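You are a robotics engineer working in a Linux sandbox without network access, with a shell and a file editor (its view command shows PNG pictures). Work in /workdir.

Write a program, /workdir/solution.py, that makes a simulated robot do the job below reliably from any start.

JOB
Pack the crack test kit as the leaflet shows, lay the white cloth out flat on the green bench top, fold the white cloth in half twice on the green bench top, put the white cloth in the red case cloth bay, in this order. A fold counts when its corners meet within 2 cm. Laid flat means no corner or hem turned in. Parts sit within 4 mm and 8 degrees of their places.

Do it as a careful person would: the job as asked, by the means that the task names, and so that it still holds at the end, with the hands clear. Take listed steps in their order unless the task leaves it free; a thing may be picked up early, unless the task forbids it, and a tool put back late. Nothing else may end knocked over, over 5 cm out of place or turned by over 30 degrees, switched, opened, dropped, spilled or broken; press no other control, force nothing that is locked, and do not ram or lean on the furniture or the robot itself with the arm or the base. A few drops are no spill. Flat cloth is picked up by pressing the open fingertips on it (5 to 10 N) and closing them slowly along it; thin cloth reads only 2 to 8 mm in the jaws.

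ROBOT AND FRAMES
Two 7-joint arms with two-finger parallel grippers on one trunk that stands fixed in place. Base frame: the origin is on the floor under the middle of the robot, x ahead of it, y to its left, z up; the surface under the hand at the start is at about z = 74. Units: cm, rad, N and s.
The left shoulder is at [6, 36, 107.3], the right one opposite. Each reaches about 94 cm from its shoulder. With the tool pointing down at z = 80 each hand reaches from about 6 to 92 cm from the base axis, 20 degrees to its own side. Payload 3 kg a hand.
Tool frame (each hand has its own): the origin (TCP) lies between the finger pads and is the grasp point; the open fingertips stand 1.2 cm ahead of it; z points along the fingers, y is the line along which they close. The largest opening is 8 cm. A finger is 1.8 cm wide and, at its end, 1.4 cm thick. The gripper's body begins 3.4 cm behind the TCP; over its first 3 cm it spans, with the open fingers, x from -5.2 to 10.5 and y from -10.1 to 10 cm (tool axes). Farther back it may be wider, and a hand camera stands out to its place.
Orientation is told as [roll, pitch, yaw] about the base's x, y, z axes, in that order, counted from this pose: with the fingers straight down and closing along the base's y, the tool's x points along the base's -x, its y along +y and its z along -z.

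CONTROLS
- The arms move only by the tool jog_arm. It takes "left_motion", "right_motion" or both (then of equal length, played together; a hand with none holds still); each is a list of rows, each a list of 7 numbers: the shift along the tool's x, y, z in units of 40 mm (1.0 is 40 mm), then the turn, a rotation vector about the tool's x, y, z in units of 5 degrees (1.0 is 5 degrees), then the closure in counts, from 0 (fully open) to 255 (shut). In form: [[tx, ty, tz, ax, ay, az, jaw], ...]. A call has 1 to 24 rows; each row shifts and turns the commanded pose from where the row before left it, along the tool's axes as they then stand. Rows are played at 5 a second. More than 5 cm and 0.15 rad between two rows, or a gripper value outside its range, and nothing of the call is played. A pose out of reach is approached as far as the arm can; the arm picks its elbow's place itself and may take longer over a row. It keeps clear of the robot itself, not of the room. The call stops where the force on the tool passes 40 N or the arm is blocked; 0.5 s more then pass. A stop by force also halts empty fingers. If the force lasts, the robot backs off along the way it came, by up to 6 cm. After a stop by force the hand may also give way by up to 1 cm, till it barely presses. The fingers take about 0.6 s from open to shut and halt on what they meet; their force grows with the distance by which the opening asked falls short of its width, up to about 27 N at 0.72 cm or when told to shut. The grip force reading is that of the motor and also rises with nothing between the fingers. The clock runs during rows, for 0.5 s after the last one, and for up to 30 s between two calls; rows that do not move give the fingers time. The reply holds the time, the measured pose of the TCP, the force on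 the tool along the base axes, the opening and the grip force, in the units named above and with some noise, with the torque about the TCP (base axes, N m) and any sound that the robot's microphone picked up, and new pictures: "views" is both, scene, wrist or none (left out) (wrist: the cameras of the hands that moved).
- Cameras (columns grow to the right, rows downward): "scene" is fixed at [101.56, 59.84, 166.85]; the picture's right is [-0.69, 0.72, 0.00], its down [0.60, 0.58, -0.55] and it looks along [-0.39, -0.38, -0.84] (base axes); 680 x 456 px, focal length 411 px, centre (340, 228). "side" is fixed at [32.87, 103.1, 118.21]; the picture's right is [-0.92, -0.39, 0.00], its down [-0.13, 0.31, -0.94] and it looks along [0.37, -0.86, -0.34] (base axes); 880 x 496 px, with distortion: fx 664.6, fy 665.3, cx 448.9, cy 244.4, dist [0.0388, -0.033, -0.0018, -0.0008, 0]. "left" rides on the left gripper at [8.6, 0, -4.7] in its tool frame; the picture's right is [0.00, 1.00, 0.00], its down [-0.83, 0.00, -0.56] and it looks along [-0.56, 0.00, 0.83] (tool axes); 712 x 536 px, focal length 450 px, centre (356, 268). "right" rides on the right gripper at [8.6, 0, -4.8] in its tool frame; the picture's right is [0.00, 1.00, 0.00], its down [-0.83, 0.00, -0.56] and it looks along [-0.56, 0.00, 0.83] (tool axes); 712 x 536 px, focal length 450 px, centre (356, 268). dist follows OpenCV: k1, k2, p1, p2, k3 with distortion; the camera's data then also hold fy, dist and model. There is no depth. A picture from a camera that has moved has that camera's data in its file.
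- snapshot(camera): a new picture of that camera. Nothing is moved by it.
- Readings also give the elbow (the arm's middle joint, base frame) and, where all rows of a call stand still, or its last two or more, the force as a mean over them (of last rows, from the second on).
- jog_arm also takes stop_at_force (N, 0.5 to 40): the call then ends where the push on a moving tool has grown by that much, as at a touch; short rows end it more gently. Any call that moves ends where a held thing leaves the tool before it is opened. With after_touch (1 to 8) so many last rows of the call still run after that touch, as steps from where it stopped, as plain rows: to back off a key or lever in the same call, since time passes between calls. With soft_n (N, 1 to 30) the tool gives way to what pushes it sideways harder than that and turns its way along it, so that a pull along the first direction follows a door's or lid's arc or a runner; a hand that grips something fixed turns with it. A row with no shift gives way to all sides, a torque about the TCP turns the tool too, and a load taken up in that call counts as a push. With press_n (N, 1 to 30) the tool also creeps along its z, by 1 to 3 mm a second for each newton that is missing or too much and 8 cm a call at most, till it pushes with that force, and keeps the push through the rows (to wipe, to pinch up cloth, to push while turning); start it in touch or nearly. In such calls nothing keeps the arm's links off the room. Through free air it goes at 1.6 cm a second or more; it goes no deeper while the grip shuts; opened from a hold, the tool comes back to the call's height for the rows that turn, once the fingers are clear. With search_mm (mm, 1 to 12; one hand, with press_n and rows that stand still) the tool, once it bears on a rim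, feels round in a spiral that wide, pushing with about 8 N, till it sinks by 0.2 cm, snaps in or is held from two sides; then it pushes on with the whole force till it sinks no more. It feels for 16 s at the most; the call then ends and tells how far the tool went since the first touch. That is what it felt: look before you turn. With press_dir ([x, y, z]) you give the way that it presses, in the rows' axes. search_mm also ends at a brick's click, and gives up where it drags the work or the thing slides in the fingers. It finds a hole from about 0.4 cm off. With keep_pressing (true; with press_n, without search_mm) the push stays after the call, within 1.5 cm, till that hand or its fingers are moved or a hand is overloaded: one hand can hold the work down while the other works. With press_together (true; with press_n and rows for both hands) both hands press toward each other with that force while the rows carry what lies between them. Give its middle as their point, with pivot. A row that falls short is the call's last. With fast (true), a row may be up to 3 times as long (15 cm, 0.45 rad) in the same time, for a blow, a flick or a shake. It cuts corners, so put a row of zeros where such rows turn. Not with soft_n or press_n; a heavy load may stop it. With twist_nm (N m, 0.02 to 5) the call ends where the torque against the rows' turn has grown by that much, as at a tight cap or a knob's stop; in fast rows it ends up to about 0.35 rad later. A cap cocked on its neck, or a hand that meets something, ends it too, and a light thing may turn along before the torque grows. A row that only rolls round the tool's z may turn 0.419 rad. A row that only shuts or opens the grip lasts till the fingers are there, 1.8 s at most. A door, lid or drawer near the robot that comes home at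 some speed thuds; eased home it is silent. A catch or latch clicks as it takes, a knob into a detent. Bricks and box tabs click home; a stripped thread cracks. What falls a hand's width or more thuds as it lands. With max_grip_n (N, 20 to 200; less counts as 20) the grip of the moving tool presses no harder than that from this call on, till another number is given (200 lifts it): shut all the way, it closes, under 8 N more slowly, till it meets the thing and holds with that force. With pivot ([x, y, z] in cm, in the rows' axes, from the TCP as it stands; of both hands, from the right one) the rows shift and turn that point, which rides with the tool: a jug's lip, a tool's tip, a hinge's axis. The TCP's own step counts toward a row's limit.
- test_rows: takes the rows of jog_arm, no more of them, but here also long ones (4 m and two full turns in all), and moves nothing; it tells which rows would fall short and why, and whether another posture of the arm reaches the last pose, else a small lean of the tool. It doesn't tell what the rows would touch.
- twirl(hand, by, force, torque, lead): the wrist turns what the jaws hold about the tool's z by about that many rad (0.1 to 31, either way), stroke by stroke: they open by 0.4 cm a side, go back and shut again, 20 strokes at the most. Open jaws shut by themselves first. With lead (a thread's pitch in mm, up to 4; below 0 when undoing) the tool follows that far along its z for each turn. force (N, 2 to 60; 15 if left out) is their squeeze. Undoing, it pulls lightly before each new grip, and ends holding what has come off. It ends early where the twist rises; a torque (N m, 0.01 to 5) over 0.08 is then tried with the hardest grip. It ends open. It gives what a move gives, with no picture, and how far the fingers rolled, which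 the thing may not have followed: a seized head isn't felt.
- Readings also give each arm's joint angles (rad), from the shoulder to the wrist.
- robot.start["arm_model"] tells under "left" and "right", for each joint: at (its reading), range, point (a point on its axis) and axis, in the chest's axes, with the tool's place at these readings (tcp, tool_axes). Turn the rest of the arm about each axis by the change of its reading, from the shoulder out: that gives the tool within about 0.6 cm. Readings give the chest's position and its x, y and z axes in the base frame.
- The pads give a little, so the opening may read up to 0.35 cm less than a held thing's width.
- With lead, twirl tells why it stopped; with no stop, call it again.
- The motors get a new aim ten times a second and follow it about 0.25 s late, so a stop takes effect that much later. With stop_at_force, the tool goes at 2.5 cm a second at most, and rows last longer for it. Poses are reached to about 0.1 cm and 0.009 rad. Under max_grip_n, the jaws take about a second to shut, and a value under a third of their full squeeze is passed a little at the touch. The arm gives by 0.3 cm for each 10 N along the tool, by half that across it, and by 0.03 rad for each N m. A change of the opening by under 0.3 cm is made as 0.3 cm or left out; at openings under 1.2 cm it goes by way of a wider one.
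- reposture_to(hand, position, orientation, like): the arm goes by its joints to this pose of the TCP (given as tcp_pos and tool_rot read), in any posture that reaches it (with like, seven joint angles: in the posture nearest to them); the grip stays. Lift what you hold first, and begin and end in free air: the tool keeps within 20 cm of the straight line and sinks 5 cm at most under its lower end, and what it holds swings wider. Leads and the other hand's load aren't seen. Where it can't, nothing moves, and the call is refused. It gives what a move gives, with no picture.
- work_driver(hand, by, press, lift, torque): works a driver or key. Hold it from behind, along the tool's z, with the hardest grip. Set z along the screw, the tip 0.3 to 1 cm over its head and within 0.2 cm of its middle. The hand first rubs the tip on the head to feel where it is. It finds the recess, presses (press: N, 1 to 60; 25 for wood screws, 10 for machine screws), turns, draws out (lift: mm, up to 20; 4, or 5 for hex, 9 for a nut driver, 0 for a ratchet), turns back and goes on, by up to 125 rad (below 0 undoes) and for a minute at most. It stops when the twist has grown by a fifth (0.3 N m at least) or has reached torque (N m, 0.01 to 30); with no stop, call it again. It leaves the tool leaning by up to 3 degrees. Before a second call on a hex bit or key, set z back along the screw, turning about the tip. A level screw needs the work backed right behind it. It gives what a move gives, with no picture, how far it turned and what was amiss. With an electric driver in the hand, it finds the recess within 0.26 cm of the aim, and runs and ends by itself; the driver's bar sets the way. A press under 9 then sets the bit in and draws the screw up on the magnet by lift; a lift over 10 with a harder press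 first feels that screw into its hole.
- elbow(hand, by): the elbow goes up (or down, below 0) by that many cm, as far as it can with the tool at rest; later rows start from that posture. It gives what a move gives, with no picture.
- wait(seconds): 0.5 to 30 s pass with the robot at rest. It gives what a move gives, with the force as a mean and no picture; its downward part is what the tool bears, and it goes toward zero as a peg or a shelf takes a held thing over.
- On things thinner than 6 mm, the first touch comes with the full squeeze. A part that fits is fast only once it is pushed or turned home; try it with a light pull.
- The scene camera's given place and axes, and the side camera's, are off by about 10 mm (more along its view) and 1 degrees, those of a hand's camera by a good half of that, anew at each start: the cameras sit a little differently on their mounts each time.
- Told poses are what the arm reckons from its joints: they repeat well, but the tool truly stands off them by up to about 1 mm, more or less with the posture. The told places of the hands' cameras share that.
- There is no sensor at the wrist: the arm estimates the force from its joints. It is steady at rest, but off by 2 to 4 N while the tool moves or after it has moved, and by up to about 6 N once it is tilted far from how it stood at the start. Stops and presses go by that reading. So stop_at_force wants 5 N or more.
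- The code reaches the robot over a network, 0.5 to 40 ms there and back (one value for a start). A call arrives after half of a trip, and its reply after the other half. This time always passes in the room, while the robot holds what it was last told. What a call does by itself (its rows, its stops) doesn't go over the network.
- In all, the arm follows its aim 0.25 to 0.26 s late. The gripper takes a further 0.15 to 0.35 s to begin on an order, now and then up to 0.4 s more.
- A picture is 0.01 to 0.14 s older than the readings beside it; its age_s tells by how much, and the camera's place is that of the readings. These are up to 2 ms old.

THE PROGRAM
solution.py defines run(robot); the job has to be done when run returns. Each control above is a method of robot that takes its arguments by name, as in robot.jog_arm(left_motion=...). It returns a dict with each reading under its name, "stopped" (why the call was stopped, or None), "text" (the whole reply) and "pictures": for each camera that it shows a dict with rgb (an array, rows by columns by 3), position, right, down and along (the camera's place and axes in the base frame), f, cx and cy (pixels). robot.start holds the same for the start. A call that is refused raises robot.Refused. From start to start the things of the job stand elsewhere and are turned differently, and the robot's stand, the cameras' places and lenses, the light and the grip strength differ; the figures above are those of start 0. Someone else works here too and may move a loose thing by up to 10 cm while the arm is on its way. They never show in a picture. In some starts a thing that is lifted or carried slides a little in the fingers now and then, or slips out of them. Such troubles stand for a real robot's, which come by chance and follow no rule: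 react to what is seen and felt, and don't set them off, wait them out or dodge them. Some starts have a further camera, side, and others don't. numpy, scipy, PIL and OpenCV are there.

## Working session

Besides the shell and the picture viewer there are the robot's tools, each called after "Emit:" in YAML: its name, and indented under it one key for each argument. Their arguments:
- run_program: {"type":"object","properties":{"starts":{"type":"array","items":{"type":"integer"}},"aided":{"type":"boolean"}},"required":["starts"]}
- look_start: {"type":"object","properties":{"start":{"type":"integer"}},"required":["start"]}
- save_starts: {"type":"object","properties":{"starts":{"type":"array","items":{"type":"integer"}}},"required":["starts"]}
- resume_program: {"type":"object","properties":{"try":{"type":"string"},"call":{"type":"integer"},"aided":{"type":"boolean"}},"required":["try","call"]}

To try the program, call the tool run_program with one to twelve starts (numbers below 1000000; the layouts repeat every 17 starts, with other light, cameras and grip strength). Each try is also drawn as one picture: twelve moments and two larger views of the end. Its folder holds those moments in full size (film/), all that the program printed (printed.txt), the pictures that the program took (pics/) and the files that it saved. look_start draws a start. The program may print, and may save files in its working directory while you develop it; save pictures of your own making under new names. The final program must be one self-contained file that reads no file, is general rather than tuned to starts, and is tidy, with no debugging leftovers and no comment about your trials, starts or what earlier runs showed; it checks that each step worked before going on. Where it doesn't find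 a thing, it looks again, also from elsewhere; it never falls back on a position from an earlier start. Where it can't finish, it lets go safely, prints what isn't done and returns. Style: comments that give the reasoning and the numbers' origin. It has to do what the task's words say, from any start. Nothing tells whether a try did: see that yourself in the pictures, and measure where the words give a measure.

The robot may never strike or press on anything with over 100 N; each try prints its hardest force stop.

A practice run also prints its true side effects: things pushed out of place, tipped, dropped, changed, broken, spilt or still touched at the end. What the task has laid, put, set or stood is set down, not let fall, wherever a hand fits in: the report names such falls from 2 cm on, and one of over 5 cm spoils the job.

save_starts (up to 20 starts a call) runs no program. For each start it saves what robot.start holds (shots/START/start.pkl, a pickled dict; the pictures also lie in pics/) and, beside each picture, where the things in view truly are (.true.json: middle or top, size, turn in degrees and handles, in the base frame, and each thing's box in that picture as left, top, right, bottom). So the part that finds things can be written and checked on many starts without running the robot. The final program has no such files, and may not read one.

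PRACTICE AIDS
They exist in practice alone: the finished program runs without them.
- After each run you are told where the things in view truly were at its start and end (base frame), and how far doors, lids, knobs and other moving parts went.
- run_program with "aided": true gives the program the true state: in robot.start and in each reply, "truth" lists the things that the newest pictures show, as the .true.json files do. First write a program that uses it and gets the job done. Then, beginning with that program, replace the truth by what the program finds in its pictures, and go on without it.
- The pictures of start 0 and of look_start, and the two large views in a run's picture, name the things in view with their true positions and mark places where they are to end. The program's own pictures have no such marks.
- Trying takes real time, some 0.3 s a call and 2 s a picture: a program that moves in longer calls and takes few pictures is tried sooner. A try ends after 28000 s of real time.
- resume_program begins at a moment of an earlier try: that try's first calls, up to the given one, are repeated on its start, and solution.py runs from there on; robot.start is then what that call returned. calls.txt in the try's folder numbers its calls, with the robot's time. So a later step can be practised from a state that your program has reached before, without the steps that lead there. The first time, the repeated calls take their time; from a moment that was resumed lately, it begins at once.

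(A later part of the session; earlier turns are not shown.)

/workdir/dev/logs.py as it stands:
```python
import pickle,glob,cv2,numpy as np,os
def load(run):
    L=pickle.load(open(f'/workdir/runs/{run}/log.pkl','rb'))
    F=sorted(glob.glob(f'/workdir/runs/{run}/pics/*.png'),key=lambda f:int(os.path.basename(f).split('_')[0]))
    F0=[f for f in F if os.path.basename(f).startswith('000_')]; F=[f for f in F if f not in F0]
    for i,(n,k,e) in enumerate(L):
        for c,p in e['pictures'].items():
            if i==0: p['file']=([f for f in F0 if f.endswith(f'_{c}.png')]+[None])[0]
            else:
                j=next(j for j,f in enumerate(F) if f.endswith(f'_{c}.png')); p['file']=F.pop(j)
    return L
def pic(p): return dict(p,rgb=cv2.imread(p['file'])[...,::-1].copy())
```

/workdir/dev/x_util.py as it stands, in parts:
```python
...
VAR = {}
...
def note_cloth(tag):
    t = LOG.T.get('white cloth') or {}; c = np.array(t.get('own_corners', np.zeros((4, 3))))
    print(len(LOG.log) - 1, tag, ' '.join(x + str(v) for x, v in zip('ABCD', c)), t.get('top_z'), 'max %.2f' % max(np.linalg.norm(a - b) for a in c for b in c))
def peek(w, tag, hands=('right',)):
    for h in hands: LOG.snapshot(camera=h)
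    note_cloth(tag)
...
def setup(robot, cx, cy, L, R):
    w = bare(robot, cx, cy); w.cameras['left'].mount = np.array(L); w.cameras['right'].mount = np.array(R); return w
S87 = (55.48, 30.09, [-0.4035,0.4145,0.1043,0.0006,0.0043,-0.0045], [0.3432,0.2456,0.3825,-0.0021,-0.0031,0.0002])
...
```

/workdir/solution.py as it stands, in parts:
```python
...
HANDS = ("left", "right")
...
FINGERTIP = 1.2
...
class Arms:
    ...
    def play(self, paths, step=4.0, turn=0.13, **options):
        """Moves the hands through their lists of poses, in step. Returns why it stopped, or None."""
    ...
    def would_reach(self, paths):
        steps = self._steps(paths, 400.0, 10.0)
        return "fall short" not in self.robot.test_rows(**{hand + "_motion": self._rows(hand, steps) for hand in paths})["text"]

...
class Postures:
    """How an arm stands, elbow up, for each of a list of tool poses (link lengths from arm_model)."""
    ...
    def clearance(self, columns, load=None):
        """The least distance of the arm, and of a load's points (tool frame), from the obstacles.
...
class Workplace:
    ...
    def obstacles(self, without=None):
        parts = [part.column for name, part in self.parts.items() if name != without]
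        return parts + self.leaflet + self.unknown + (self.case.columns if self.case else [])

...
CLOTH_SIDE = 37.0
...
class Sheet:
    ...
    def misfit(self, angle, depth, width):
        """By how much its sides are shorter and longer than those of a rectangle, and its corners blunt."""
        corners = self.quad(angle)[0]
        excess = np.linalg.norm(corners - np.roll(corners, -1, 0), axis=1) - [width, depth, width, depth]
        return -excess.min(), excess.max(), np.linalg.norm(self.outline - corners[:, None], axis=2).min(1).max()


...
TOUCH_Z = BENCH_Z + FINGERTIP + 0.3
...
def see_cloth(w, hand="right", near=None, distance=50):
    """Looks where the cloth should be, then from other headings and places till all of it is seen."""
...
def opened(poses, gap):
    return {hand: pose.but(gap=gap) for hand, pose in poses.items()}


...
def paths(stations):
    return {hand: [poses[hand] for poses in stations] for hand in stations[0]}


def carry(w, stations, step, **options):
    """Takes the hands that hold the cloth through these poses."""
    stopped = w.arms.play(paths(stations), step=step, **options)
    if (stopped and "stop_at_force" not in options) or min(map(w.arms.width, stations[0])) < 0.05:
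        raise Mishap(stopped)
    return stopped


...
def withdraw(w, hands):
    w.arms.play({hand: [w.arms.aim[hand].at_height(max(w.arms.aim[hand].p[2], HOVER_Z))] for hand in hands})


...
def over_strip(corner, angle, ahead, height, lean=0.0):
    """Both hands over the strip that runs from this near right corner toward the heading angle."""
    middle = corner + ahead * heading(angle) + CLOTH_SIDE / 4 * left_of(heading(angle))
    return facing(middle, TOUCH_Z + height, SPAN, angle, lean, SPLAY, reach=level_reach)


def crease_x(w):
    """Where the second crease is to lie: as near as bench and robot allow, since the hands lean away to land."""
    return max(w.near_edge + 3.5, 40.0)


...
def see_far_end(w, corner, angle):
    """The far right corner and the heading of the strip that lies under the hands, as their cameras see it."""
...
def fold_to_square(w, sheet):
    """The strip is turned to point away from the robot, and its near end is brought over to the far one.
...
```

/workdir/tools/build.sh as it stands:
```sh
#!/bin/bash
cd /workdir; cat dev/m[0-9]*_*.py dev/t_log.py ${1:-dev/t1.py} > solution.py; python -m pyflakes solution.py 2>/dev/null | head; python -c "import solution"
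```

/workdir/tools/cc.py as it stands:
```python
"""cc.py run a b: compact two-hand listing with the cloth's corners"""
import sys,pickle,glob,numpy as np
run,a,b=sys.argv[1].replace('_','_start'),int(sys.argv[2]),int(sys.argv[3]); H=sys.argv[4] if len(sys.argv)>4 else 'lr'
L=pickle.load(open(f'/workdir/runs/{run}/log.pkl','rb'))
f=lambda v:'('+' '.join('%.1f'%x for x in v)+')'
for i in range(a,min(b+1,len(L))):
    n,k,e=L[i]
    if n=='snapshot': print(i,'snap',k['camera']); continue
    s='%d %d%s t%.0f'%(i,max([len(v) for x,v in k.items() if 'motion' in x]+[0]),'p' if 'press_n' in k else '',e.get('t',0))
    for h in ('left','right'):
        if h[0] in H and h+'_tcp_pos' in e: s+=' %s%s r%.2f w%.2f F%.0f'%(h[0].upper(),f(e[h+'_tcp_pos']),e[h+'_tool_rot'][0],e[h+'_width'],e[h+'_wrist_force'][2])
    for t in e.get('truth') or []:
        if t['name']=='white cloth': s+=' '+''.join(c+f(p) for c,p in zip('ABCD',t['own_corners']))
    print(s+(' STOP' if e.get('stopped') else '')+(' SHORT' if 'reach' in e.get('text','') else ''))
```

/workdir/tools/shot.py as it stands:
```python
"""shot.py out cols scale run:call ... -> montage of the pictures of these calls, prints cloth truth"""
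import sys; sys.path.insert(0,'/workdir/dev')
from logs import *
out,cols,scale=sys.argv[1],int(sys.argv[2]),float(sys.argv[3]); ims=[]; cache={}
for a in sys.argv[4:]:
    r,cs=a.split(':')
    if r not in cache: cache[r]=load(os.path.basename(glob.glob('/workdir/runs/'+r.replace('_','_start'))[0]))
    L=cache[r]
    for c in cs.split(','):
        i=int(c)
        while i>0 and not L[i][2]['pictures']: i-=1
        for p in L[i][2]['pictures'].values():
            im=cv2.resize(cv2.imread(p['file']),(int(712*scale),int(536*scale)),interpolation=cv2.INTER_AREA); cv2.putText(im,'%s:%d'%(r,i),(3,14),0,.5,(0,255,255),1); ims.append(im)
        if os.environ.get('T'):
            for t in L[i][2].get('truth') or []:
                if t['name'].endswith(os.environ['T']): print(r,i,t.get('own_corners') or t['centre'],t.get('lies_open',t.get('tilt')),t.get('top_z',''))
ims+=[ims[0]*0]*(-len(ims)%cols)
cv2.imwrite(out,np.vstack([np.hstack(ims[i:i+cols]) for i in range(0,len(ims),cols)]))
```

```bash
cd /workdir && T=cloth python3 tools/shot.py view/a.png 3 0.75 058_87:12,13,15,18,20,21,24,27,31 && python3 tools/cc.py 058_87 5 31
```

```text
058_87 12 [[49.8, -15.4, 74.3], [82.6, -19.3, 74.3], [83.5, -19.0, 74.1], [49.8, -15.6, 74.1]] 0.47 77.3
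058_87 13 [[49.8, -15.5, 74.3], [82.6, -19.3, 74.3], [83.5, -19.0, 74.1], [49.8, -15.6, 74.1]] 0.47 77.3
058_87 15 [[33.0, -15.9, 89.2], [56.2, -19.1, 74.3], [57.7, -18.8, 74.1], [33.3, -16.3, 88.5]] 0.36 91.8
058_87 18 [[48.6, -16.0, 79.4], [56.3, -19.1, 74.3], [57.7, -18.8, 74.1], [48.4, -16.4, 79.0]] 0.25 81.9
058_87 20 [[49.7, -16.9, 74.8], [56.3, -19.1, 74.3], [57.7, -18.8, 74.1], [49.3, -17.3, 74.5]] 0.25 77.4
058_87 21 [[49.7, -16.9, 74.8], [56.3, -19.1, 74.3], [57.7, -18.8, 74.1], [49.3, -17.3, 74.5]] 0.25 77.4
058_87 24 [[47.2, -17.1, 75.8], [56.1, -19.2, 74.3], [57.6, -18.9, 74.1], [48.0, -17.7, 74.7]] 0.25 77.8
058_87 27 [[47.3, -17.2, 75.7], [56.3, -19.2, 74.3], [57.8, -18.9, 74.1], [48.0, -17.7, 74.7]] 0.25 77.8
058_87 31 [[47.3, -17.2, 75.7], [56.3, -19.2, 74.3], [57.8, -18.9, 74.1], [48.0, -17.7, 74.7]] 0.25 77.8
5 snap left
6 snap right
7 3 t386 L(52.2 -0.2 78.0) r0.00 w3.40 F-1 R(50.8 -15.3 78.0) r-0.00 w3.40 F2 A(47.9 -15.7 74.1)B(85.0 -18.5 74.4)C(85.9 -18.2 74.1)D(48.4 -16.8 74.1)
8 3 t388 L(52.1 -0.1 76.2) r0.00 w3.40 F-0 R(50.8 -15.4 76.2) r-0.00 w3.40 F2 A(47.9 -15.7 74.1)B(85.0 -18.5 74.4)C(85.9 -18.2 74.1)D(48.4 -16.8 74.1)
9 13p t391 L(52.3 -0.5 75.6) r0.00 w3.40 F18 R(51.0 -15.2 75.6) r-0.01 w3.40 F20 A(47.9 -15.4 74.1)B(85.0 -18.5 74.4)C(85.9 -18.2 74.1)D(48.5 -16.6 74.0)
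10 4p t394 L(52.3 -0.7 75.6) r0.01 w0.22 F18 R(51.1 -15.0 75.6) r-0.02 w0.84 F19 A(49.3 -15.3 74.1)B(82.8 -19.2 74.3)C(83.7 -18.9 74.1)D(49.7 -16.4 74.1)
11 3 t395 L(52.1 -0.5 76.7) r0.00 w0.22 F-2 R(50.9 -15.1 76.8) r0.00 w0.30 F-1 A(49.8 -15.5 74.3)B(82.6 -19.3 74.3)C(83.5 -19.0 74.1)D(49.8 -15.6 74.1)
12 snap left
13 snap right
14 14 t398 L(34.4 -0.6 91.4) r-0.20 w0.22 F-1 R(34.5 -15.5 91.5) r0.20 w0.30 F1 A(33.0 -15.9 89.2)B(56.2 -19.1 74.3)C(57.7 -18.8 74.1)D(33.3 -16.3 88.5)
15 snap right
16 14 t402 L(50.4 -0.5 81.5) r-0.50 w0.22 F-1 R(50.5 -15.6 81.5) r0.51 w0.30 F2 A(48.6 -16.0 79.5)B(56.3 -19.1 74.3)C(57.7 -18.8 74.1)D(48.3 -16.4 79.0)
17 snap left
18 snap right
19 7 t405 L(52.4 -1.5 76.6) r-0.50 w0.22 F2 R(51.6 -16.5 76.6) r0.51 w0.30 F4 A(49.7 -16.9 74.8)B(56.3 -19.1 74.3)C(57.7 -18.8 74.1)D(49.3 -17.3 74.5)
20 snap left
21 snap right
22 9 t408 L(50.0 -1.3 77.9) r-0.51 w5.52 F-0 R(49.3 -16.5 77.9) r0.51 w5.52 F0 A(47.2 -17.1 75.8)B(56.1 -19.2 74.3)C(57.6 -18.9 74.1)D(48.0 -17.7 74.7)
23 snap left
24 snap right
25 9 t410 L(54.9 -1.5 77.8) r-0.51 w5.52 F-1 R(54.2 -16.8 77.8) r0.51 w5.52 F-1 A(47.3 -17.2 75.7)B(56.3 -19.2 74.3)C(57.8 -18.9 74.1)D(48.0 -17.7 74.7)
26 snap left
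27 snap right
28 3 t411 L(55.0 -1.5 88.0) r-0.51 w5.52 F-2 R(54.2 -16.8 88.1) r0.51 w5.52 F0 A(47.3 -17.2 75.7)B(56.3 -19.2 74.3)C(57.8 -18.9 74.1)D(48.0 -17.7 74.7)
29 18 t416 L(36.3 52.2 109.9) r-0.01 w8.00 F-0 R(54.2 -16.7 88.0) r0.51 w5.52 F-1 A(47.3 -17.2 75.7)B(56.3 -19.2 74.3)C(57.8 -18.9 74.1)D(48.0 -17.7 74.7)
30 17 t419 L(36.3 52.2 109.9) r-0.01 w8.00 F-0 R(51.9 -8.8 101.2) r0.00 w7.82 F1 A(47.3 -17.2 75.7)B(56.3 -19.2 74.3)C(57.8 -18.9 74.1)D(48.0 -17.7 74.7)
31 snap right
```

View /workdir/view/a.png

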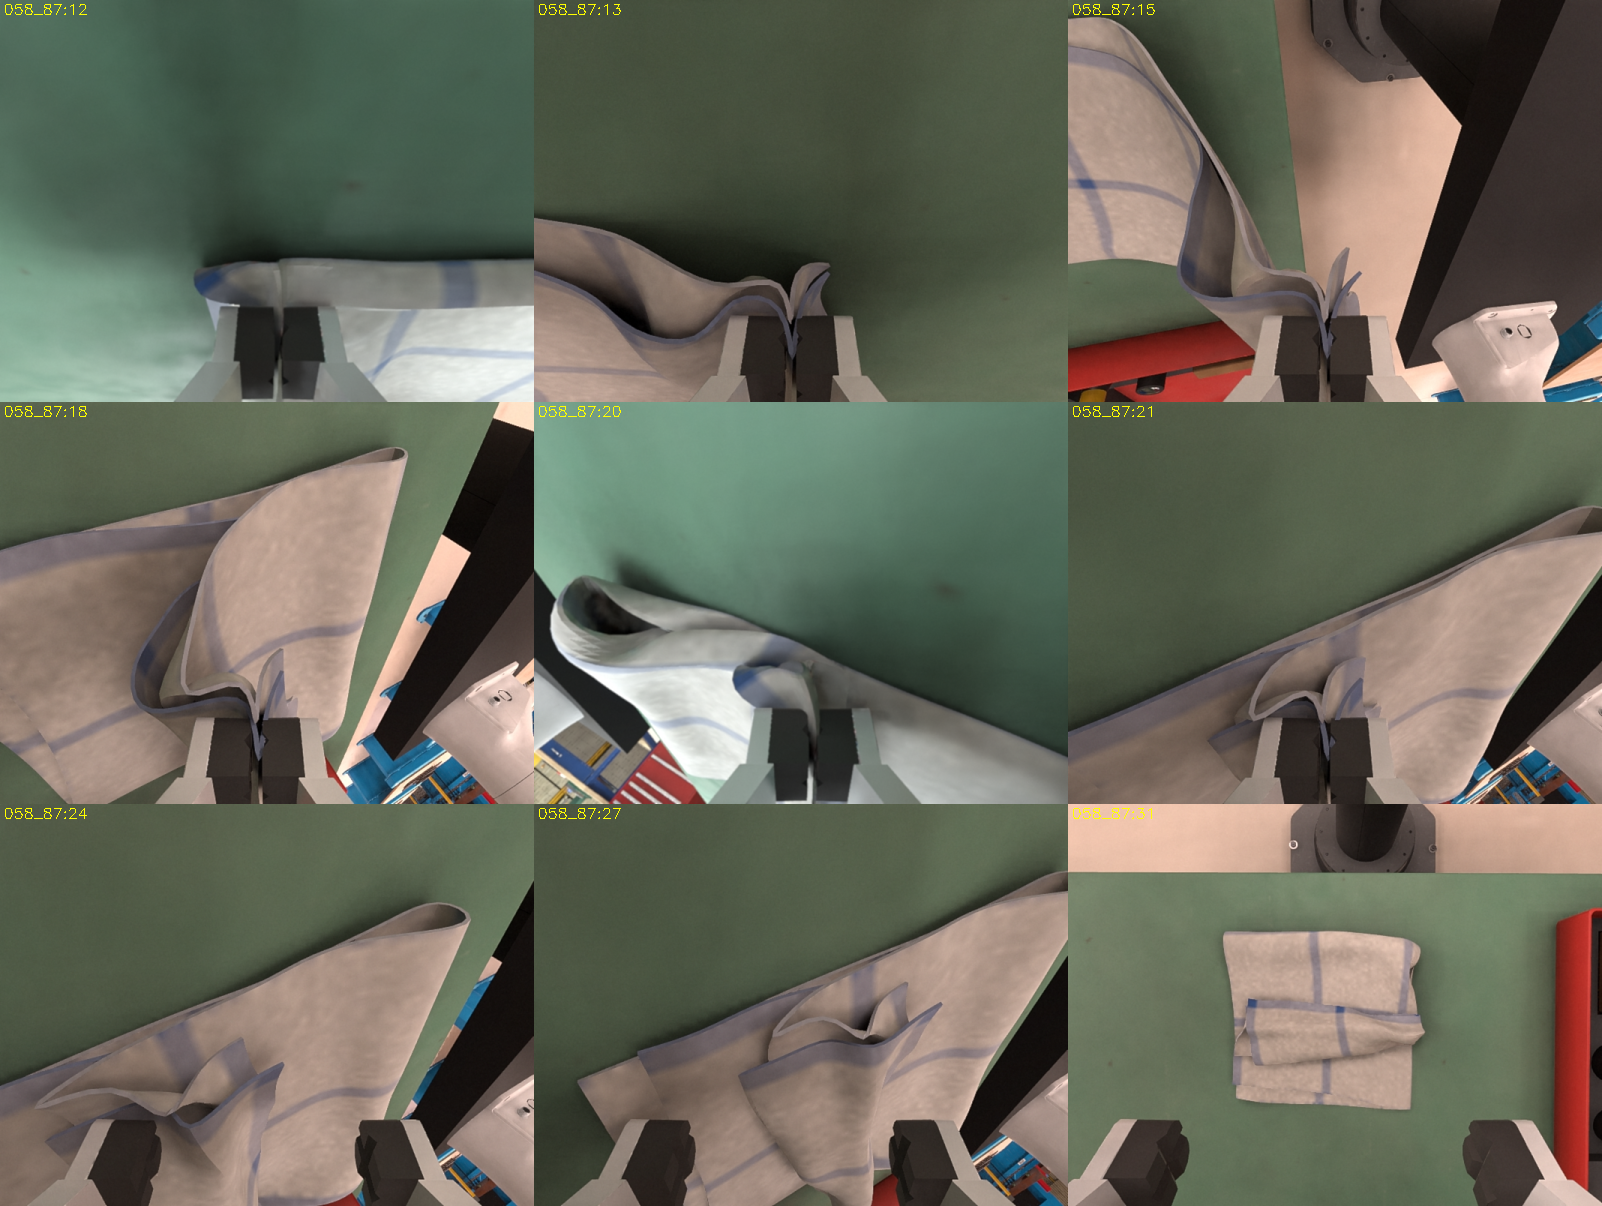

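```bash
cd /workdir; awk '/# In the second fold/,/into the bay/' /tmp/m8_056.py
```

```text
# In the second fold the hands stand 1.7 cm inside the strip's sides, and the pads' middles 1.6 and 9.2 cm from
# its end: only so wide a pinch, pressed with 20 N, makes the lower layer buckle along with the upper one.
SPAN, OUTER_PAD, INNER_PAD = CLOTH_SIDE / 2 - 2 * 1.7, 1.6, 9.2
END_GAP = INNER_PAD - OUTER_PAD - 1.4
# Towed 7.5 cm over the bench, the rest of the strip trails almost straight behind the fingers.
TRAIL = CLOTH_SIDE - INNER_PAD - 1.5


def over_strip(corner, angle, ahead, height, lean=0.0):
    """Both hands over the strip that runs from this near right corner toward the heading angle."""
    middle = corner + ahead * heading(angle) + CLOTH_SIDE / 4 * left_of(heading(angle))
    return facing(middle, TOUCH_Z + height, SPAN, angle, lean, SPLAY, reach=level_reach)


def folding_place(w):
    """Where the strip's near right corner is to lie: 43 cm or more from the shoulders, as an arm cannot
    gauge its push closer in, and as far left as case and leaflet leave room for the left arm."""
    def room(corner):
        poses = [over_strip(corner, 0.0, ahead, height)["left"] for ahead, height in ((3, 0), (19, 9), (TRAIL, 7.2))]
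        return min(Postures("left", poses).clearance(w.obstacles()).min(), 2.5)

    return max((np.array([max(w.near_edge + 4, 49.0), w.case.middle[1] - y]) for y in range(48, 60)), key=room)


def pinch_end(w, sheet, angle):
    """Pinches the strip's near end. Returns whether both hands hold both layers."""
    ahead, right, depth = heading(angle), -left_of(heading(angle)), (INNER_PAD + OUTER_PAD) / 2
    corner = sheet.quad(angle)[0][1]
    poses = opened(over_strip(corner, angle, depth, 0), END_GAP)
    seen = hover(w, sheet, poses)
    if not seen:
        return False
    sideways = seen["right"].edge(corner + depth * ahead, right)
    for hand, pose in poses.items():
        poses[hand] = pose.moved(at(sideways * right - seen[hand].edge(pose.p[:2] - depth * ahead + (hand == "left") * right, -ahead) * ahead, 0))
    note_cloth("before")
    if pinch(w, poses, 20):
        return False
    peek(w, "pinched", HANDS); note("widths", *map(w.arms.width, HANDS))
    # One doubled layer reads up to 0.3 cm in the jaws.
    if min(map(w.arms.width, HANDS)) > 0.31:
        return True
    unpinch(w, poses)
    return False


def see_near_end(w, corner, angle):
    """The near right corner and the heading of the strip that lies under the hands, as their cameras see it."""
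    ahead, left = heading(angle), left_of(heading(angle))
    seen = {hand: close_up(w, w.look(hand), corner + across * left) for hand, across in zip(HANDS, (14, 2))}
    ends = {hand: -seen[hand].edge(corner + across * left, -ahead) for hand, across in zip(HANDS, (14, 2))}
    corner = corner + ends["right"] * ahead
    corner = corner - seen["right"].edge(corner + 1.5 * ahead, -left) * left
    note("near end", corner, angle, ends); note_cloth("near end")
    return corner, angle + np.clip((ends["right"] - ends["left"]) / 12, -0.05, 0.05)


def fold_to_square(w, sheet):
    """A pinched end keeps its direction, so one that is simply carried over ends turned back as a flap. Hence the
    strip is taken by its near end, wiped over the bench's edge so that it lies behind the hands, and that end is
    brought back onto the other. Returns the square as seen, the second crease far and the first on the left."""
    place, angle = folding_place(w), -math.pi / 2
    for _ in range(7):
        corners, angle = sheet.quad(angle)
        middle = corners.mean(0)
        if abs(angle) > 0.2 or np.linalg.norm(corners[1] - place) > 3:
            goal = place + (CLOTH_SIDE / 2, CLOTH_SIDE / 4)
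            slide(w, sheet, "right", Pose(at(middle, TOUCH_Z), angle + math.pi / 2), goal - middle, -angle)
            middle, angle = goal, 0.0
        elif pinch_end(w, sheet, angle):
            break
        sheet = see_cloth(w, near=middle, distance=44)
    else:
        raise Mishap("the second fold was not pinched")
    edge, length = np.array([w.near_edge, place[1]]), CLOTH_SIDE - INNER_PAD
    carry(w, [over_strip(corners[1], angle, 8, 14)] + [over_strip(edge, 0.0, -3.2, length + up) for up in (2.2, -3.8)], 2.2)
    peek(w, "hanging")
    carry(w, [over_strip(edge, 0.0, x, height) for x, height in ((10, length - 5), (20, 14))] + [over_strip(place, 0.0, TRAIL, 7.2)], 1.8)
    peek(w, "laid")
    carry(w, [over_strip(place, 0.0, x, height, lean) for x, height, lean in ((19, 9, 0.0), (9.5, 6, -0.45))], 1.5)
    corner, angle = see_near_end(w, place, 0.0)
    # The tips touch down on the end below while the fingers draw back from them, which lays them out. The near
    # finger then pins all four corners while the far one opens and pushes the pleat out into the crease.
    landing = OUTER_PAD + 0.7 + w.arms.width("right") / 2
    carry(w, [over_strip(corner, angle, landing - VAR["over"], 3.0, -0.45)], 1.0)
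    peek(w, "landing", HANDS)
    carry(w, [over_strip(corner, angle, landing, 0.9)], 0.6)
    peek(w, "landed", HANDS)
    unpinch(w, opened(over_strip(corner, angle, landing, 0.5), END_GAP + 1), dict.fromkeys(HANDS, at((END_GAP / 2 + 0.1) * heading(angle), 0)))
    peek(w, "released", HANDS)
    return see_cloth(w, near=corner + CLOTH_SIDE / 4 * (heading(angle) + left_of(heading(angle))), distance=36)


# ---------------------------------------------------------------- into the bay
```

```bash
cd /workdir && for s in 87 99 90; do grep -h "CLOTH \(before\|pinched\|hanging\|laid\|near end\|landing\|landed\|released\|square\)" runs/056_start$s/notes.txt | head -9 | cut -c1-170; echo; done; ls runs | grep 056
```

```text
[204 382s] CLOTH before 38.1 [[47.9, -15.7, 74.1], [85.0, -18.5, 74.4], [85.9, -18.2, 74.1], [48.4, -16.8, 74.1]] 0.52 75.60
[211 394s] CLOTH pinched 34.4 [[49.6, -15.3, 75.0], [82.9, -18.2, 74.3], [83.8, -17.9, 74.1], [49.5, -15.8, 74.9]] 0.46 77.70
[213 399s] CLOTH hanging 8.7 [[28.6, -16.5, 96.1], [31.6, -14.0, 67.9], [31.9, -9.7, 65.2], [27.4, -7.9, 87.4]] 0.09 100.10
[216 406s] CLOTH laid 28.6 [[73.3, -16.2, 79.0], [48.6, -14.1, 74.1], [45.6, -9.1, 74.7], [66.2, -7.3, 75.5]] 0.39 83.40
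[219 410s] CLOTH near end 17.9 [[55.6, -15.8, 78.4], [48.6, -14.1, 74.1], [45.6, -9.1, 74.7], [63.5, -8.6, 75.0]] 0.29 82.40
[222 413s] CLOTH landing 15.3 [[48.4, -12.5, 75.4], [48.4, -13.9, 74.1], [45.1, -8.9, 74.7], [59.9, -4.9, 74.5]] 0.24 79.30
[225 414s] CLOTH landed 15.3 [[48.7, -12.8, 74.2], [48.4, -13.6, 74.1], [45.2, -8.6, 74.7], [60.0, -4.7, 74.5]] 0.24 77.30
[230 422s] CLOTH released 15.7 [[48.8, -12.3, 74.1], [49.2, -13.2, 74.1], [45.8, -8.5, 74.7], [60.7, -3.6, 74.5]] 0.24 77.00
[233 430s] CLOTH square 15.7 [[48.8, -12.3, 74.1], [49.2, -13.2, 74.1], [45.8, -8.5, 74.7], [60.7, -3.6, 74.5]] 0.24 77.00

[197 350s] CLOTH before 37.8 [[48.2, -11.0, 74.2], [85.2, -13.0, 74.3], [86.0, -12.6, 74.1], [48.4, -11.6, 74.1]] 0.51 75.60
[204 362s] CLOTH pinched 32.7 [[51.0, -10.4, 74.3], [82.8, -13.0, 74.3], [83.6, -12.7, 74.1], [51.0, -11.1, 74.1]] 0.45 77.80
[214 411s] CLOTH before 36.5 [[47.8, -10.8, 74.2], [83.4, -13.2, 74.3], [84.2, -12.8, 74.1], [48.2, -11.1, 74.1]] 0.49 75.70
[221 426s] CLOTH pinched 32.0 [[50.6, -11.0, 74.2], [81.4, -12.9, 74.3], [82.6, -12.3, 74.1], [50.7, -11.1, 74.1]] 0.45 78.40
[224 432s] CLOTH hanging 2.2 [[19.1, -13.9, 96.4], [21.2, -14.5, 69.7], [19.7, -13.0, 67.7], [19.3, -13.9, 95.8]] 0.06 101.30
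[227 440s] CLOTH laid 26.2 [[73.8, -13.1, 78.7], [50.4, -13.6, 74.1], [48.0, -11.4, 74.1], [74.2, -12.9, 78.1]] 0.38 84.20
[230 444s] CLOTH near end 8.5 [[55.9, -13.2, 78.1], [50.4, -13.6, 74.1], [48.0, -11.4, 74.1], [56.4, -12.9, 77.3]] 0.26 82.80
[233 447s] CLOTH landing 3.7 [[47.2, -11.8, 75.2], [50.4, -13.6, 74.1], [48.0, -11.4, 74.1], [48.1, -11.6, 74.2]] 0.22 79.80
[236 448s] CLOTH landed 3.3 [[47.9, -12.0, 74.3], [50.2, -13.5, 74.1], [47.7, -11.3, 74.1], [47.8, -11.5, 74.2]] 0.22 78.50

[205 389s] CLOTH before 38.2 [[48.0, -15.9, 74.2], [85.3, -18.5, 74.4], [86.2, -17.8, 74.1], [48.7, -16.8, 74.4]] 0.52 75.60
[212 404s] CLOTH pinched 30.6 [[51.1, -15.7, 74.1], [81.1, -20.1, 74.3], [81.4, -19.7, 74.1], [51.5, -16.2, 74.1]] 0.44 78.20
[214 410s] CLOTH hanging 2.8 [[29.2, -16.5, 95.8], [31.8, -16.1, 69.7], [29.8, -16.7, 69.2], [29.1, -17.0, 95.7]] 0.06 101.10
[217 417s] CLOTH laid 23.2 [[73.1, -16.1, 78.9], [51.1, -14.0, 74.1], [50.1, -13.1, 74.1], [73.1, -16.5, 78.7]] 0.35 84.00
[220 420s] CLOTH near end 7.7 [[55.6, -16.4, 78.4], [50.1, -13.7, 74.1], [49.1, -12.7, 74.1], [55.6, -16.8, 78.0]] 0.25 82.70
[223 423s] CLOTH landing 2.8 [[47.2, -12.4, 75.5], [49.9, -13.3, 74.1], [48.9, -12.4, 74.2], [48.2, -13.0, 74.5]] 0.23 79.70
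[226 425s] CLOTH landed 2.9 [[48.9, -12.5, 74.1], [51.7, -13.4, 74.0], [50.7, -12.5, 74.0], [49.3, -11.9, 74.1]] 0.24 78.80
[231 433s] CLOTH released 9.1 [[49.0, -11.0, 74.2], [57.7, -13.3, 74.1], [56.6, -12.4, 74.1], [49.0, -10.6, 74.2]] 0.31 78.70
[235 442s] CLOTH square 9.1 [[49.0, -11.0, 74.2], [57.7, -13.3, 74.1], [56.6, -12.4, 74.1], [49.0, -10.6, 74.2]] 0.31 78.70

056_start100
056_start101
056_start85
056_start86
056_start87
056_start88
056_start90
056_start93
056_start95
056_start96
056_start98
056_start99
```

```bash
cd /workdir && ls -la --time-style=full-iso runs/058_start87 solution.py | cut -c30-120 && tail -18 runs/058_start87/calls.txt | cut -c1-150
```

```text
75 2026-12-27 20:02:48.412229253 +0000 solution.py



 4096 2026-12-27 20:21:13.528267340 +0000 .
 4096 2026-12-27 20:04:10.948232098 +0000 ..
 4522 1970-01-01 00:00:00.000000000 +0000 calls.txt
 4096 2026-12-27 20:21:13.504267339 +0000 film
34513 1970-01-01 00:00:00.000000000 +0000 film.png
08399 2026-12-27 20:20:44.796266350 +0000 log.pkl
  149 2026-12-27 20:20:44.800254676 +0000 notes.txt
 4096 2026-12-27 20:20:43.876266318 +0000 pics
 1119 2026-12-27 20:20:44.800254676 +0000 printed.txt
13575 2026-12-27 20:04:10.970647861 +0000 solution.py
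213 398.5 s jog_arm
214 398.5 s snapshot
215 402.0 s jog_arm
216 402.0 s snapshot
217 402.3 s snapshot
218 404.6 s jog_arm
219 404.6 s snapshot
220 404.7 s snapshot
221 407.5 s jog_arm
222 407.5 s snapshot
223 407.6 s snapshot
224 410.0 s jog_arm
225 410.0 s snapshot
226 410.1 s snapshot
227 411.3 s jog_arm
228 415.5 s jog_arm
229 419.4 s jog_arm
230 419.5 s snapshot
```

```bash
cd /workdir && cat > dev/x1.py <<'E'
def finger_pose(corner, angle, x, z, lean, gap, which):
    """hands such that the far (+1) or near (-1) pad's tip is at x ahead of the corner, height z"""
    ahead = x - which * gap / 2 * math.cos(lean) - FINGERTIP * math.sin(lean)
    height = z - which * gap / 2 * math.sin(lean) + FINGERTIP * math.cos(lean)
    return opened(over_strip(corner, angle, ahead, height - TOUCH_Z, lean), gap)
def carry_over(w, corner, angle):
    crease = np.array([crease_x(w), corner[1]])
    carry(w, [over_strip(corner, angle, 2, 8), over_strip(crease, 0.0, -4.5, 16, -0.2)], 1.8)
    carry(w, [over_strip(crease, 0.0, ahead, height, lean) for ahead, height, lean in ((2, 13, -0.1), (6, 10.5, 0.0))], 1.5)
    return see_far_end(w, crease + (CLOTH_SIDE / 2, 0), 0.0)
def land(w, corner, angle):
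    A, lean, z, x = w.arms, VAR['lean'], VAR['z'], VAR['x']
    P = lambda *a: finger_pose(corner, angle, *a)
    q = P(x, z, lean, 0, 1)
    print({h: (Postures(h, [q[h]]).spare, Postures(h, [q[h]]).clearance(w.obstacles()), q[h].tilt, q[h].roll) for h in HANDS}, A.would_reach(paths([q])))
    carry(w, [P(x - 1, z + 2, lean, 0, 1), q], 0.8)
    peek(w, 'landed', HANDS)
    A.play(paths([P(x, z, lean, g, 1) for g in (1.3, 2.0, 2.7, 3.4, 4.1, 4.8, 5.5, 5.5, 5.5)]))
    peek(w, 'opened', HANDS)
    A.play(paths([P(x + 5, z, lean, 5.5, 1)]), step=0.6)
    peek(w, 'drawn away', HANDS)
    A.play(paths([P(x - 5, 83, 0, 8, -1)]))
    peek(w, 'above', HANDS)
    A.play(paths([P(x - 4, 75.3, 0.1, 8, -1)]), step=1.5)
    A.play(paths([P(x + 3, 75.3, 0.1, 8, -1)]), step=0.7)
    peek(w, 'half', HANDS)
    A.play(paths([P(2, 75.3, 0.1, 8, -1)]), step=0.7)
    peek(w, 'ploughed', ('right',))
    withdraw(w, HANDS)
@logged
def run(robot):
    w = setup(robot, *S87); VAR.update(outer=0.6, span=4.8, force=20, lean=-0.8, z=79.4, x=-8.8)
    sheet = see_cloth(w, near=np.array([66.0, -8.0]), distance=44)
    q = sheet.quad; sheet.quad = lambda a: q(0.0)
    s = fold_to_square(w, sheet); note_cloth('end'); print(s.misfit(0, 18.5, 18.5))
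E
cat dev/x_util.py dev/x1.py > /tmp/x.py; bash tools/build.sh /tmp/x.py; python3 - <<'E'
import sys; sys.path.insert(0,'/workdir')
from solution import *
for lean in (-0.5,-0.65,-0.8,-0.9):
  for cy in (-18,-28,-8):
    q=finger_pose(np.array([57.5,cy]),0,-8.8,79.4,lean,0,1)
    print(lean,cy,{h:(Postures(h,[q[h]]).spare.round(1),Postures(h,[q[h]]).clearance([]).round(1),round(q[h].tilt,2),round(q[h].roll,2),round(q[h].yaw,2)) for h in HANDS})
E
```

```text
-0.5 -18 {'left': (array([6.6]), array([4.1]), np.float64(0.18), np.float64(-0.51), np.float64(-1.47)), 'right': (array([6.8]), array([4.1]), np.float64(0.18), np.float64(0.51), np.float64(1.47))}
-0.5 -28 {'left': (array([6.5]), array([4.1]), np.float64(0.18), np.float64(-0.51), np.float64(-1.47)), 'right': (array([6.8]), array([4.1]), np.float64(0.18), np.float64(0.51), np.float64(1.47))}
-0.5 -8 {'left': (array([6.8]), array([4.1]), np.float64(0.18), np.float64(-0.51), np.float64(-1.47)), 'right': (array([6.8]), array([4.1]), np.float64(0.18), np.float64(0.51), np.float64(1.47))}
-0.65 -18 {'left': (array([6.6]), array([2.5]), np.float64(0.16), np.float64(-0.66), np.float64(-1.45)), 'right': (array([7.2]), array([2.5]), np.float64(0.16), np.float64(0.66), np.float64(1.45))}
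-0.65 -28 {'left': (array([6.3]), array([2.5]), np.float64(0.16), np.float64(-0.66), np.float64(-1.45)), 'right': (array([7.6]), array([2.5]), np.float64(0.16), np.float64(0.66), np.float64(1.45))}
-0.65 -8 {'left': (array([6.9]), array([2.5]), np.float64(0.16), np.float64(-0.66), np.float64(-1.45)), 'right': (array([6.8]), array([2.5]), np.float64(0.16), np.float64(0.66), np.float64(1.45))}
-0.8 -18 {'left': (array([6.5]), array([0.9]), np.float64(0.14), np.float64(-0.81), np.float64(-1.43)), 'right': (array([7.2]), array([0.9]), np.float64(0.14), np.float64(0.81), np.float64(1.43))}
-0.8 -28 {'left': (array([5.7]), array([0.9]), np.float64(0.14), np.float64(-0.81), np.float64(-1.43)), 'right': (array([7.6]), array([0.9]), np.float64(0.14), np.float64(0.81), np.float64(1.43))}
-0.8 -8 {'left': (array([6.9]), array([0.9]), np.float64(0.14), np.float64(-0.81), np.float64(-1.43)), 'right': (array([6.8]), array([0.9]), np.float64(0.14), np.float64(0.81), np.float64(1.43))}
-0.9 -18 {'left': (array([6.4]), array([-0.1]), np.float64(0.12), np.float64(-0.91), np.float64(-1.41)), 'right': (array([7.2]), array([-0.1]), np.float64(0.12), np.float64(0.91), np.float64(1.41))}
-0.9 -28 {'left': (array([4.]), array([-0.1]), np.float64(0.12), np.float64(-0.91), np.float64(-1.41)), 'right': (array([7.6]), array([-0.1]), np.float64(0.12), np.float64(0.91), np.float64(1.41))}
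-0.9 -8 {'left': (array([6.8]), array([-0.1]), np.float64(0.12), np.float64(-0.91), np.float64(-1.41)), 'right': (array([6.7]), array([-0.1]), np.float64(0.12), np.float64(0.91), np.float64(1.41))}
```

Emit:
resume_program:
  try: "056_start87"
  call: 199
  aided: true

```text
start 87: the program ran to its end; ended at 433 s after 40 calls; force stops 0; side effects: none; picture: runs/059_start87/film.png
truly, at the start (base frame, cm): blue cleaner can middle [62.7, -0.9, 81.5], turned 39.0 degrees; red dye can middle [53.6, 5.8, 81.5], turned -50.0 degrees; white developer can middle [44.2, 0.7, 81.5], turned -156.0 degrees; inspection torch middle [71.4, 9.2, 79.6], turned 99.0 degrees; stand magnifier middle [55.2, -7.4, 76.3], turned -77.0 degrees; brass block brush middle [42.8, -10.8, 76.0], turned -20.0 degrees; white cloth middle [60.1, -25.0, 74.6], its own corners [[48.9, -22.8, 74.2], [40.4, -38.3, 74.1], [73.2, -30.1, 74.1], [80.2, -10.2, 74.1]], 54% lying open; green bench top top [65.5, 0.0, 74.0], turned -90.0 degrees; red case cloth bay top [50.9, 33.8, 74.4], turned -90.0 degrees; red case middle [55.5, 30.0, 76.4], turned -90.0 degrees; test kit leaflet middle [86.1, 32.7, 87.3], turned -89.0 degrees
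truly, at the end (base frame, cm): blue cleaner can middle [67.5, 40.4, 81.9], turned 40.0 degrees; red dye can middle [67.5, 31.0, 81.9], turned -62.0 degrees; white developer can middle [67.6, 21.5, 81.9], turned -158.0 degrees; inspection torch middle [59.7, 18.6, 80.0], turned 110.0 degrees; stand magnifier middle [53.6, 18.7, 76.7], turned -77.0 degrees; brass block brush middle [44.6, 18.7, 76.4], turned 90.0 degrees; white cloth middle [56.7, -9.0, 74.5], its own corners [[61.5, -16.9, 75.4], [64.7, -18.8, 74.3], [66.1, -18.4, 74.1], [58.5, -16.8, 74.7]], 28% lying open; green bench top top [65.5, 0.0, 74.0], turned -90.0 degrees; red case cloth bay top [50.9, 33.8, 74.4], turned -90.0 degrees; red case middle [55.5, 30.0, 76.4], turned -90.0 degrees
6 before A[ 47.9 -15.7  74.1] B[ 85.  -18.5  74.4] C[ 85.9 -18.2  74.1] D[ 48.4 -16.8  74.1] 75.6 max 38.08
13 pinched A[ 49.9 -15.5  74.2] B[ 82.4 -20.1  74.3] C[ 83.3 -19.8  74.1] D[ 49.8 -15.8  74.1] 77.4 max 33.74
[13 399s] widths 0.20 0.30
[17 405s] far end [ 58.85 -16.79] 0.00 {'left': np.float64(1.8499999999999792), 'right': np.float64(0.34999999999998455)}
17 far end A[ 45.3 -16.   83.2] B[ 59.1 -16.8  74.3] C[ 60.4 -16.4  74.1] D[ 45.5 -16.6  82.9] 86.5 max 17.63
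{'left': (array([6.7]), array([0.9]), np.float64(0.13886007848392734), np.float64(-0.8100594574293875)), 'right': (array([7.]), array([0.9]), np.float64(0.13886007848392756), np.float64(0.8100594574293871))} True
21 landed A[ 48.7 -15.   78.5] B[ 59.1 -16.8  74.3] C[ 60.4 -16.4  74.1] D[ 48.5 -15.6  78.1] 80.6 max 12.58
24 opened A[ 48.5 -14.9  76. ] B[ 59.1 -16.8  74.3] C[ 60.4 -16.4  74.1] D[ 46.8 -15.4  74.7] 78.0 max 13.65
27 drawn away A[ 48.5 -14.9  76. ] B[ 59.1 -16.8  74.3] C[ 60.4 -16.4  74.1] D[ 46.8 -15.4  74.7] 78.0 max 13.65
30 above A[ 48.5 -14.9  76. ] B[ 59.1 -16.8  74.3] C[ 60.4 -16.4  74.1] D[ 46.8 -15.4  74.7] 78.0 max 13.65
34 half A[ 53.5 -15.8  75.8] B[ 59.7 -17.9  74.2] C[ 61.  -17.7  74.1] D[ 52.2 -15.3  74.7] 77.5 max 9.14
36 ploughed A[ 61.6 -16.8  75.5] B[ 64.8 -18.7  74.3] C[ 66.1 -18.4  74.1] D[ 59.6 -16.3  74.7] 77.8 max 6.86
40 end A[ 61.5 -16.9  75.4] B[ 64.7 -18.8  74.3] C[ 66.1 -18.4  74.1] D[ 58.5 -16.8  74.7] 78.1 max 7.79
(np.float64(-0.19816471853603446), np.float64(1.1084528706548191), np.float64(0.976760141572163))
```

```bash
cd /workdir; python3 tools/shot.py view/a.png 3 0.75 059_87:17,20,21,23,24,30,34,36,40
```

```text
(no output)
```

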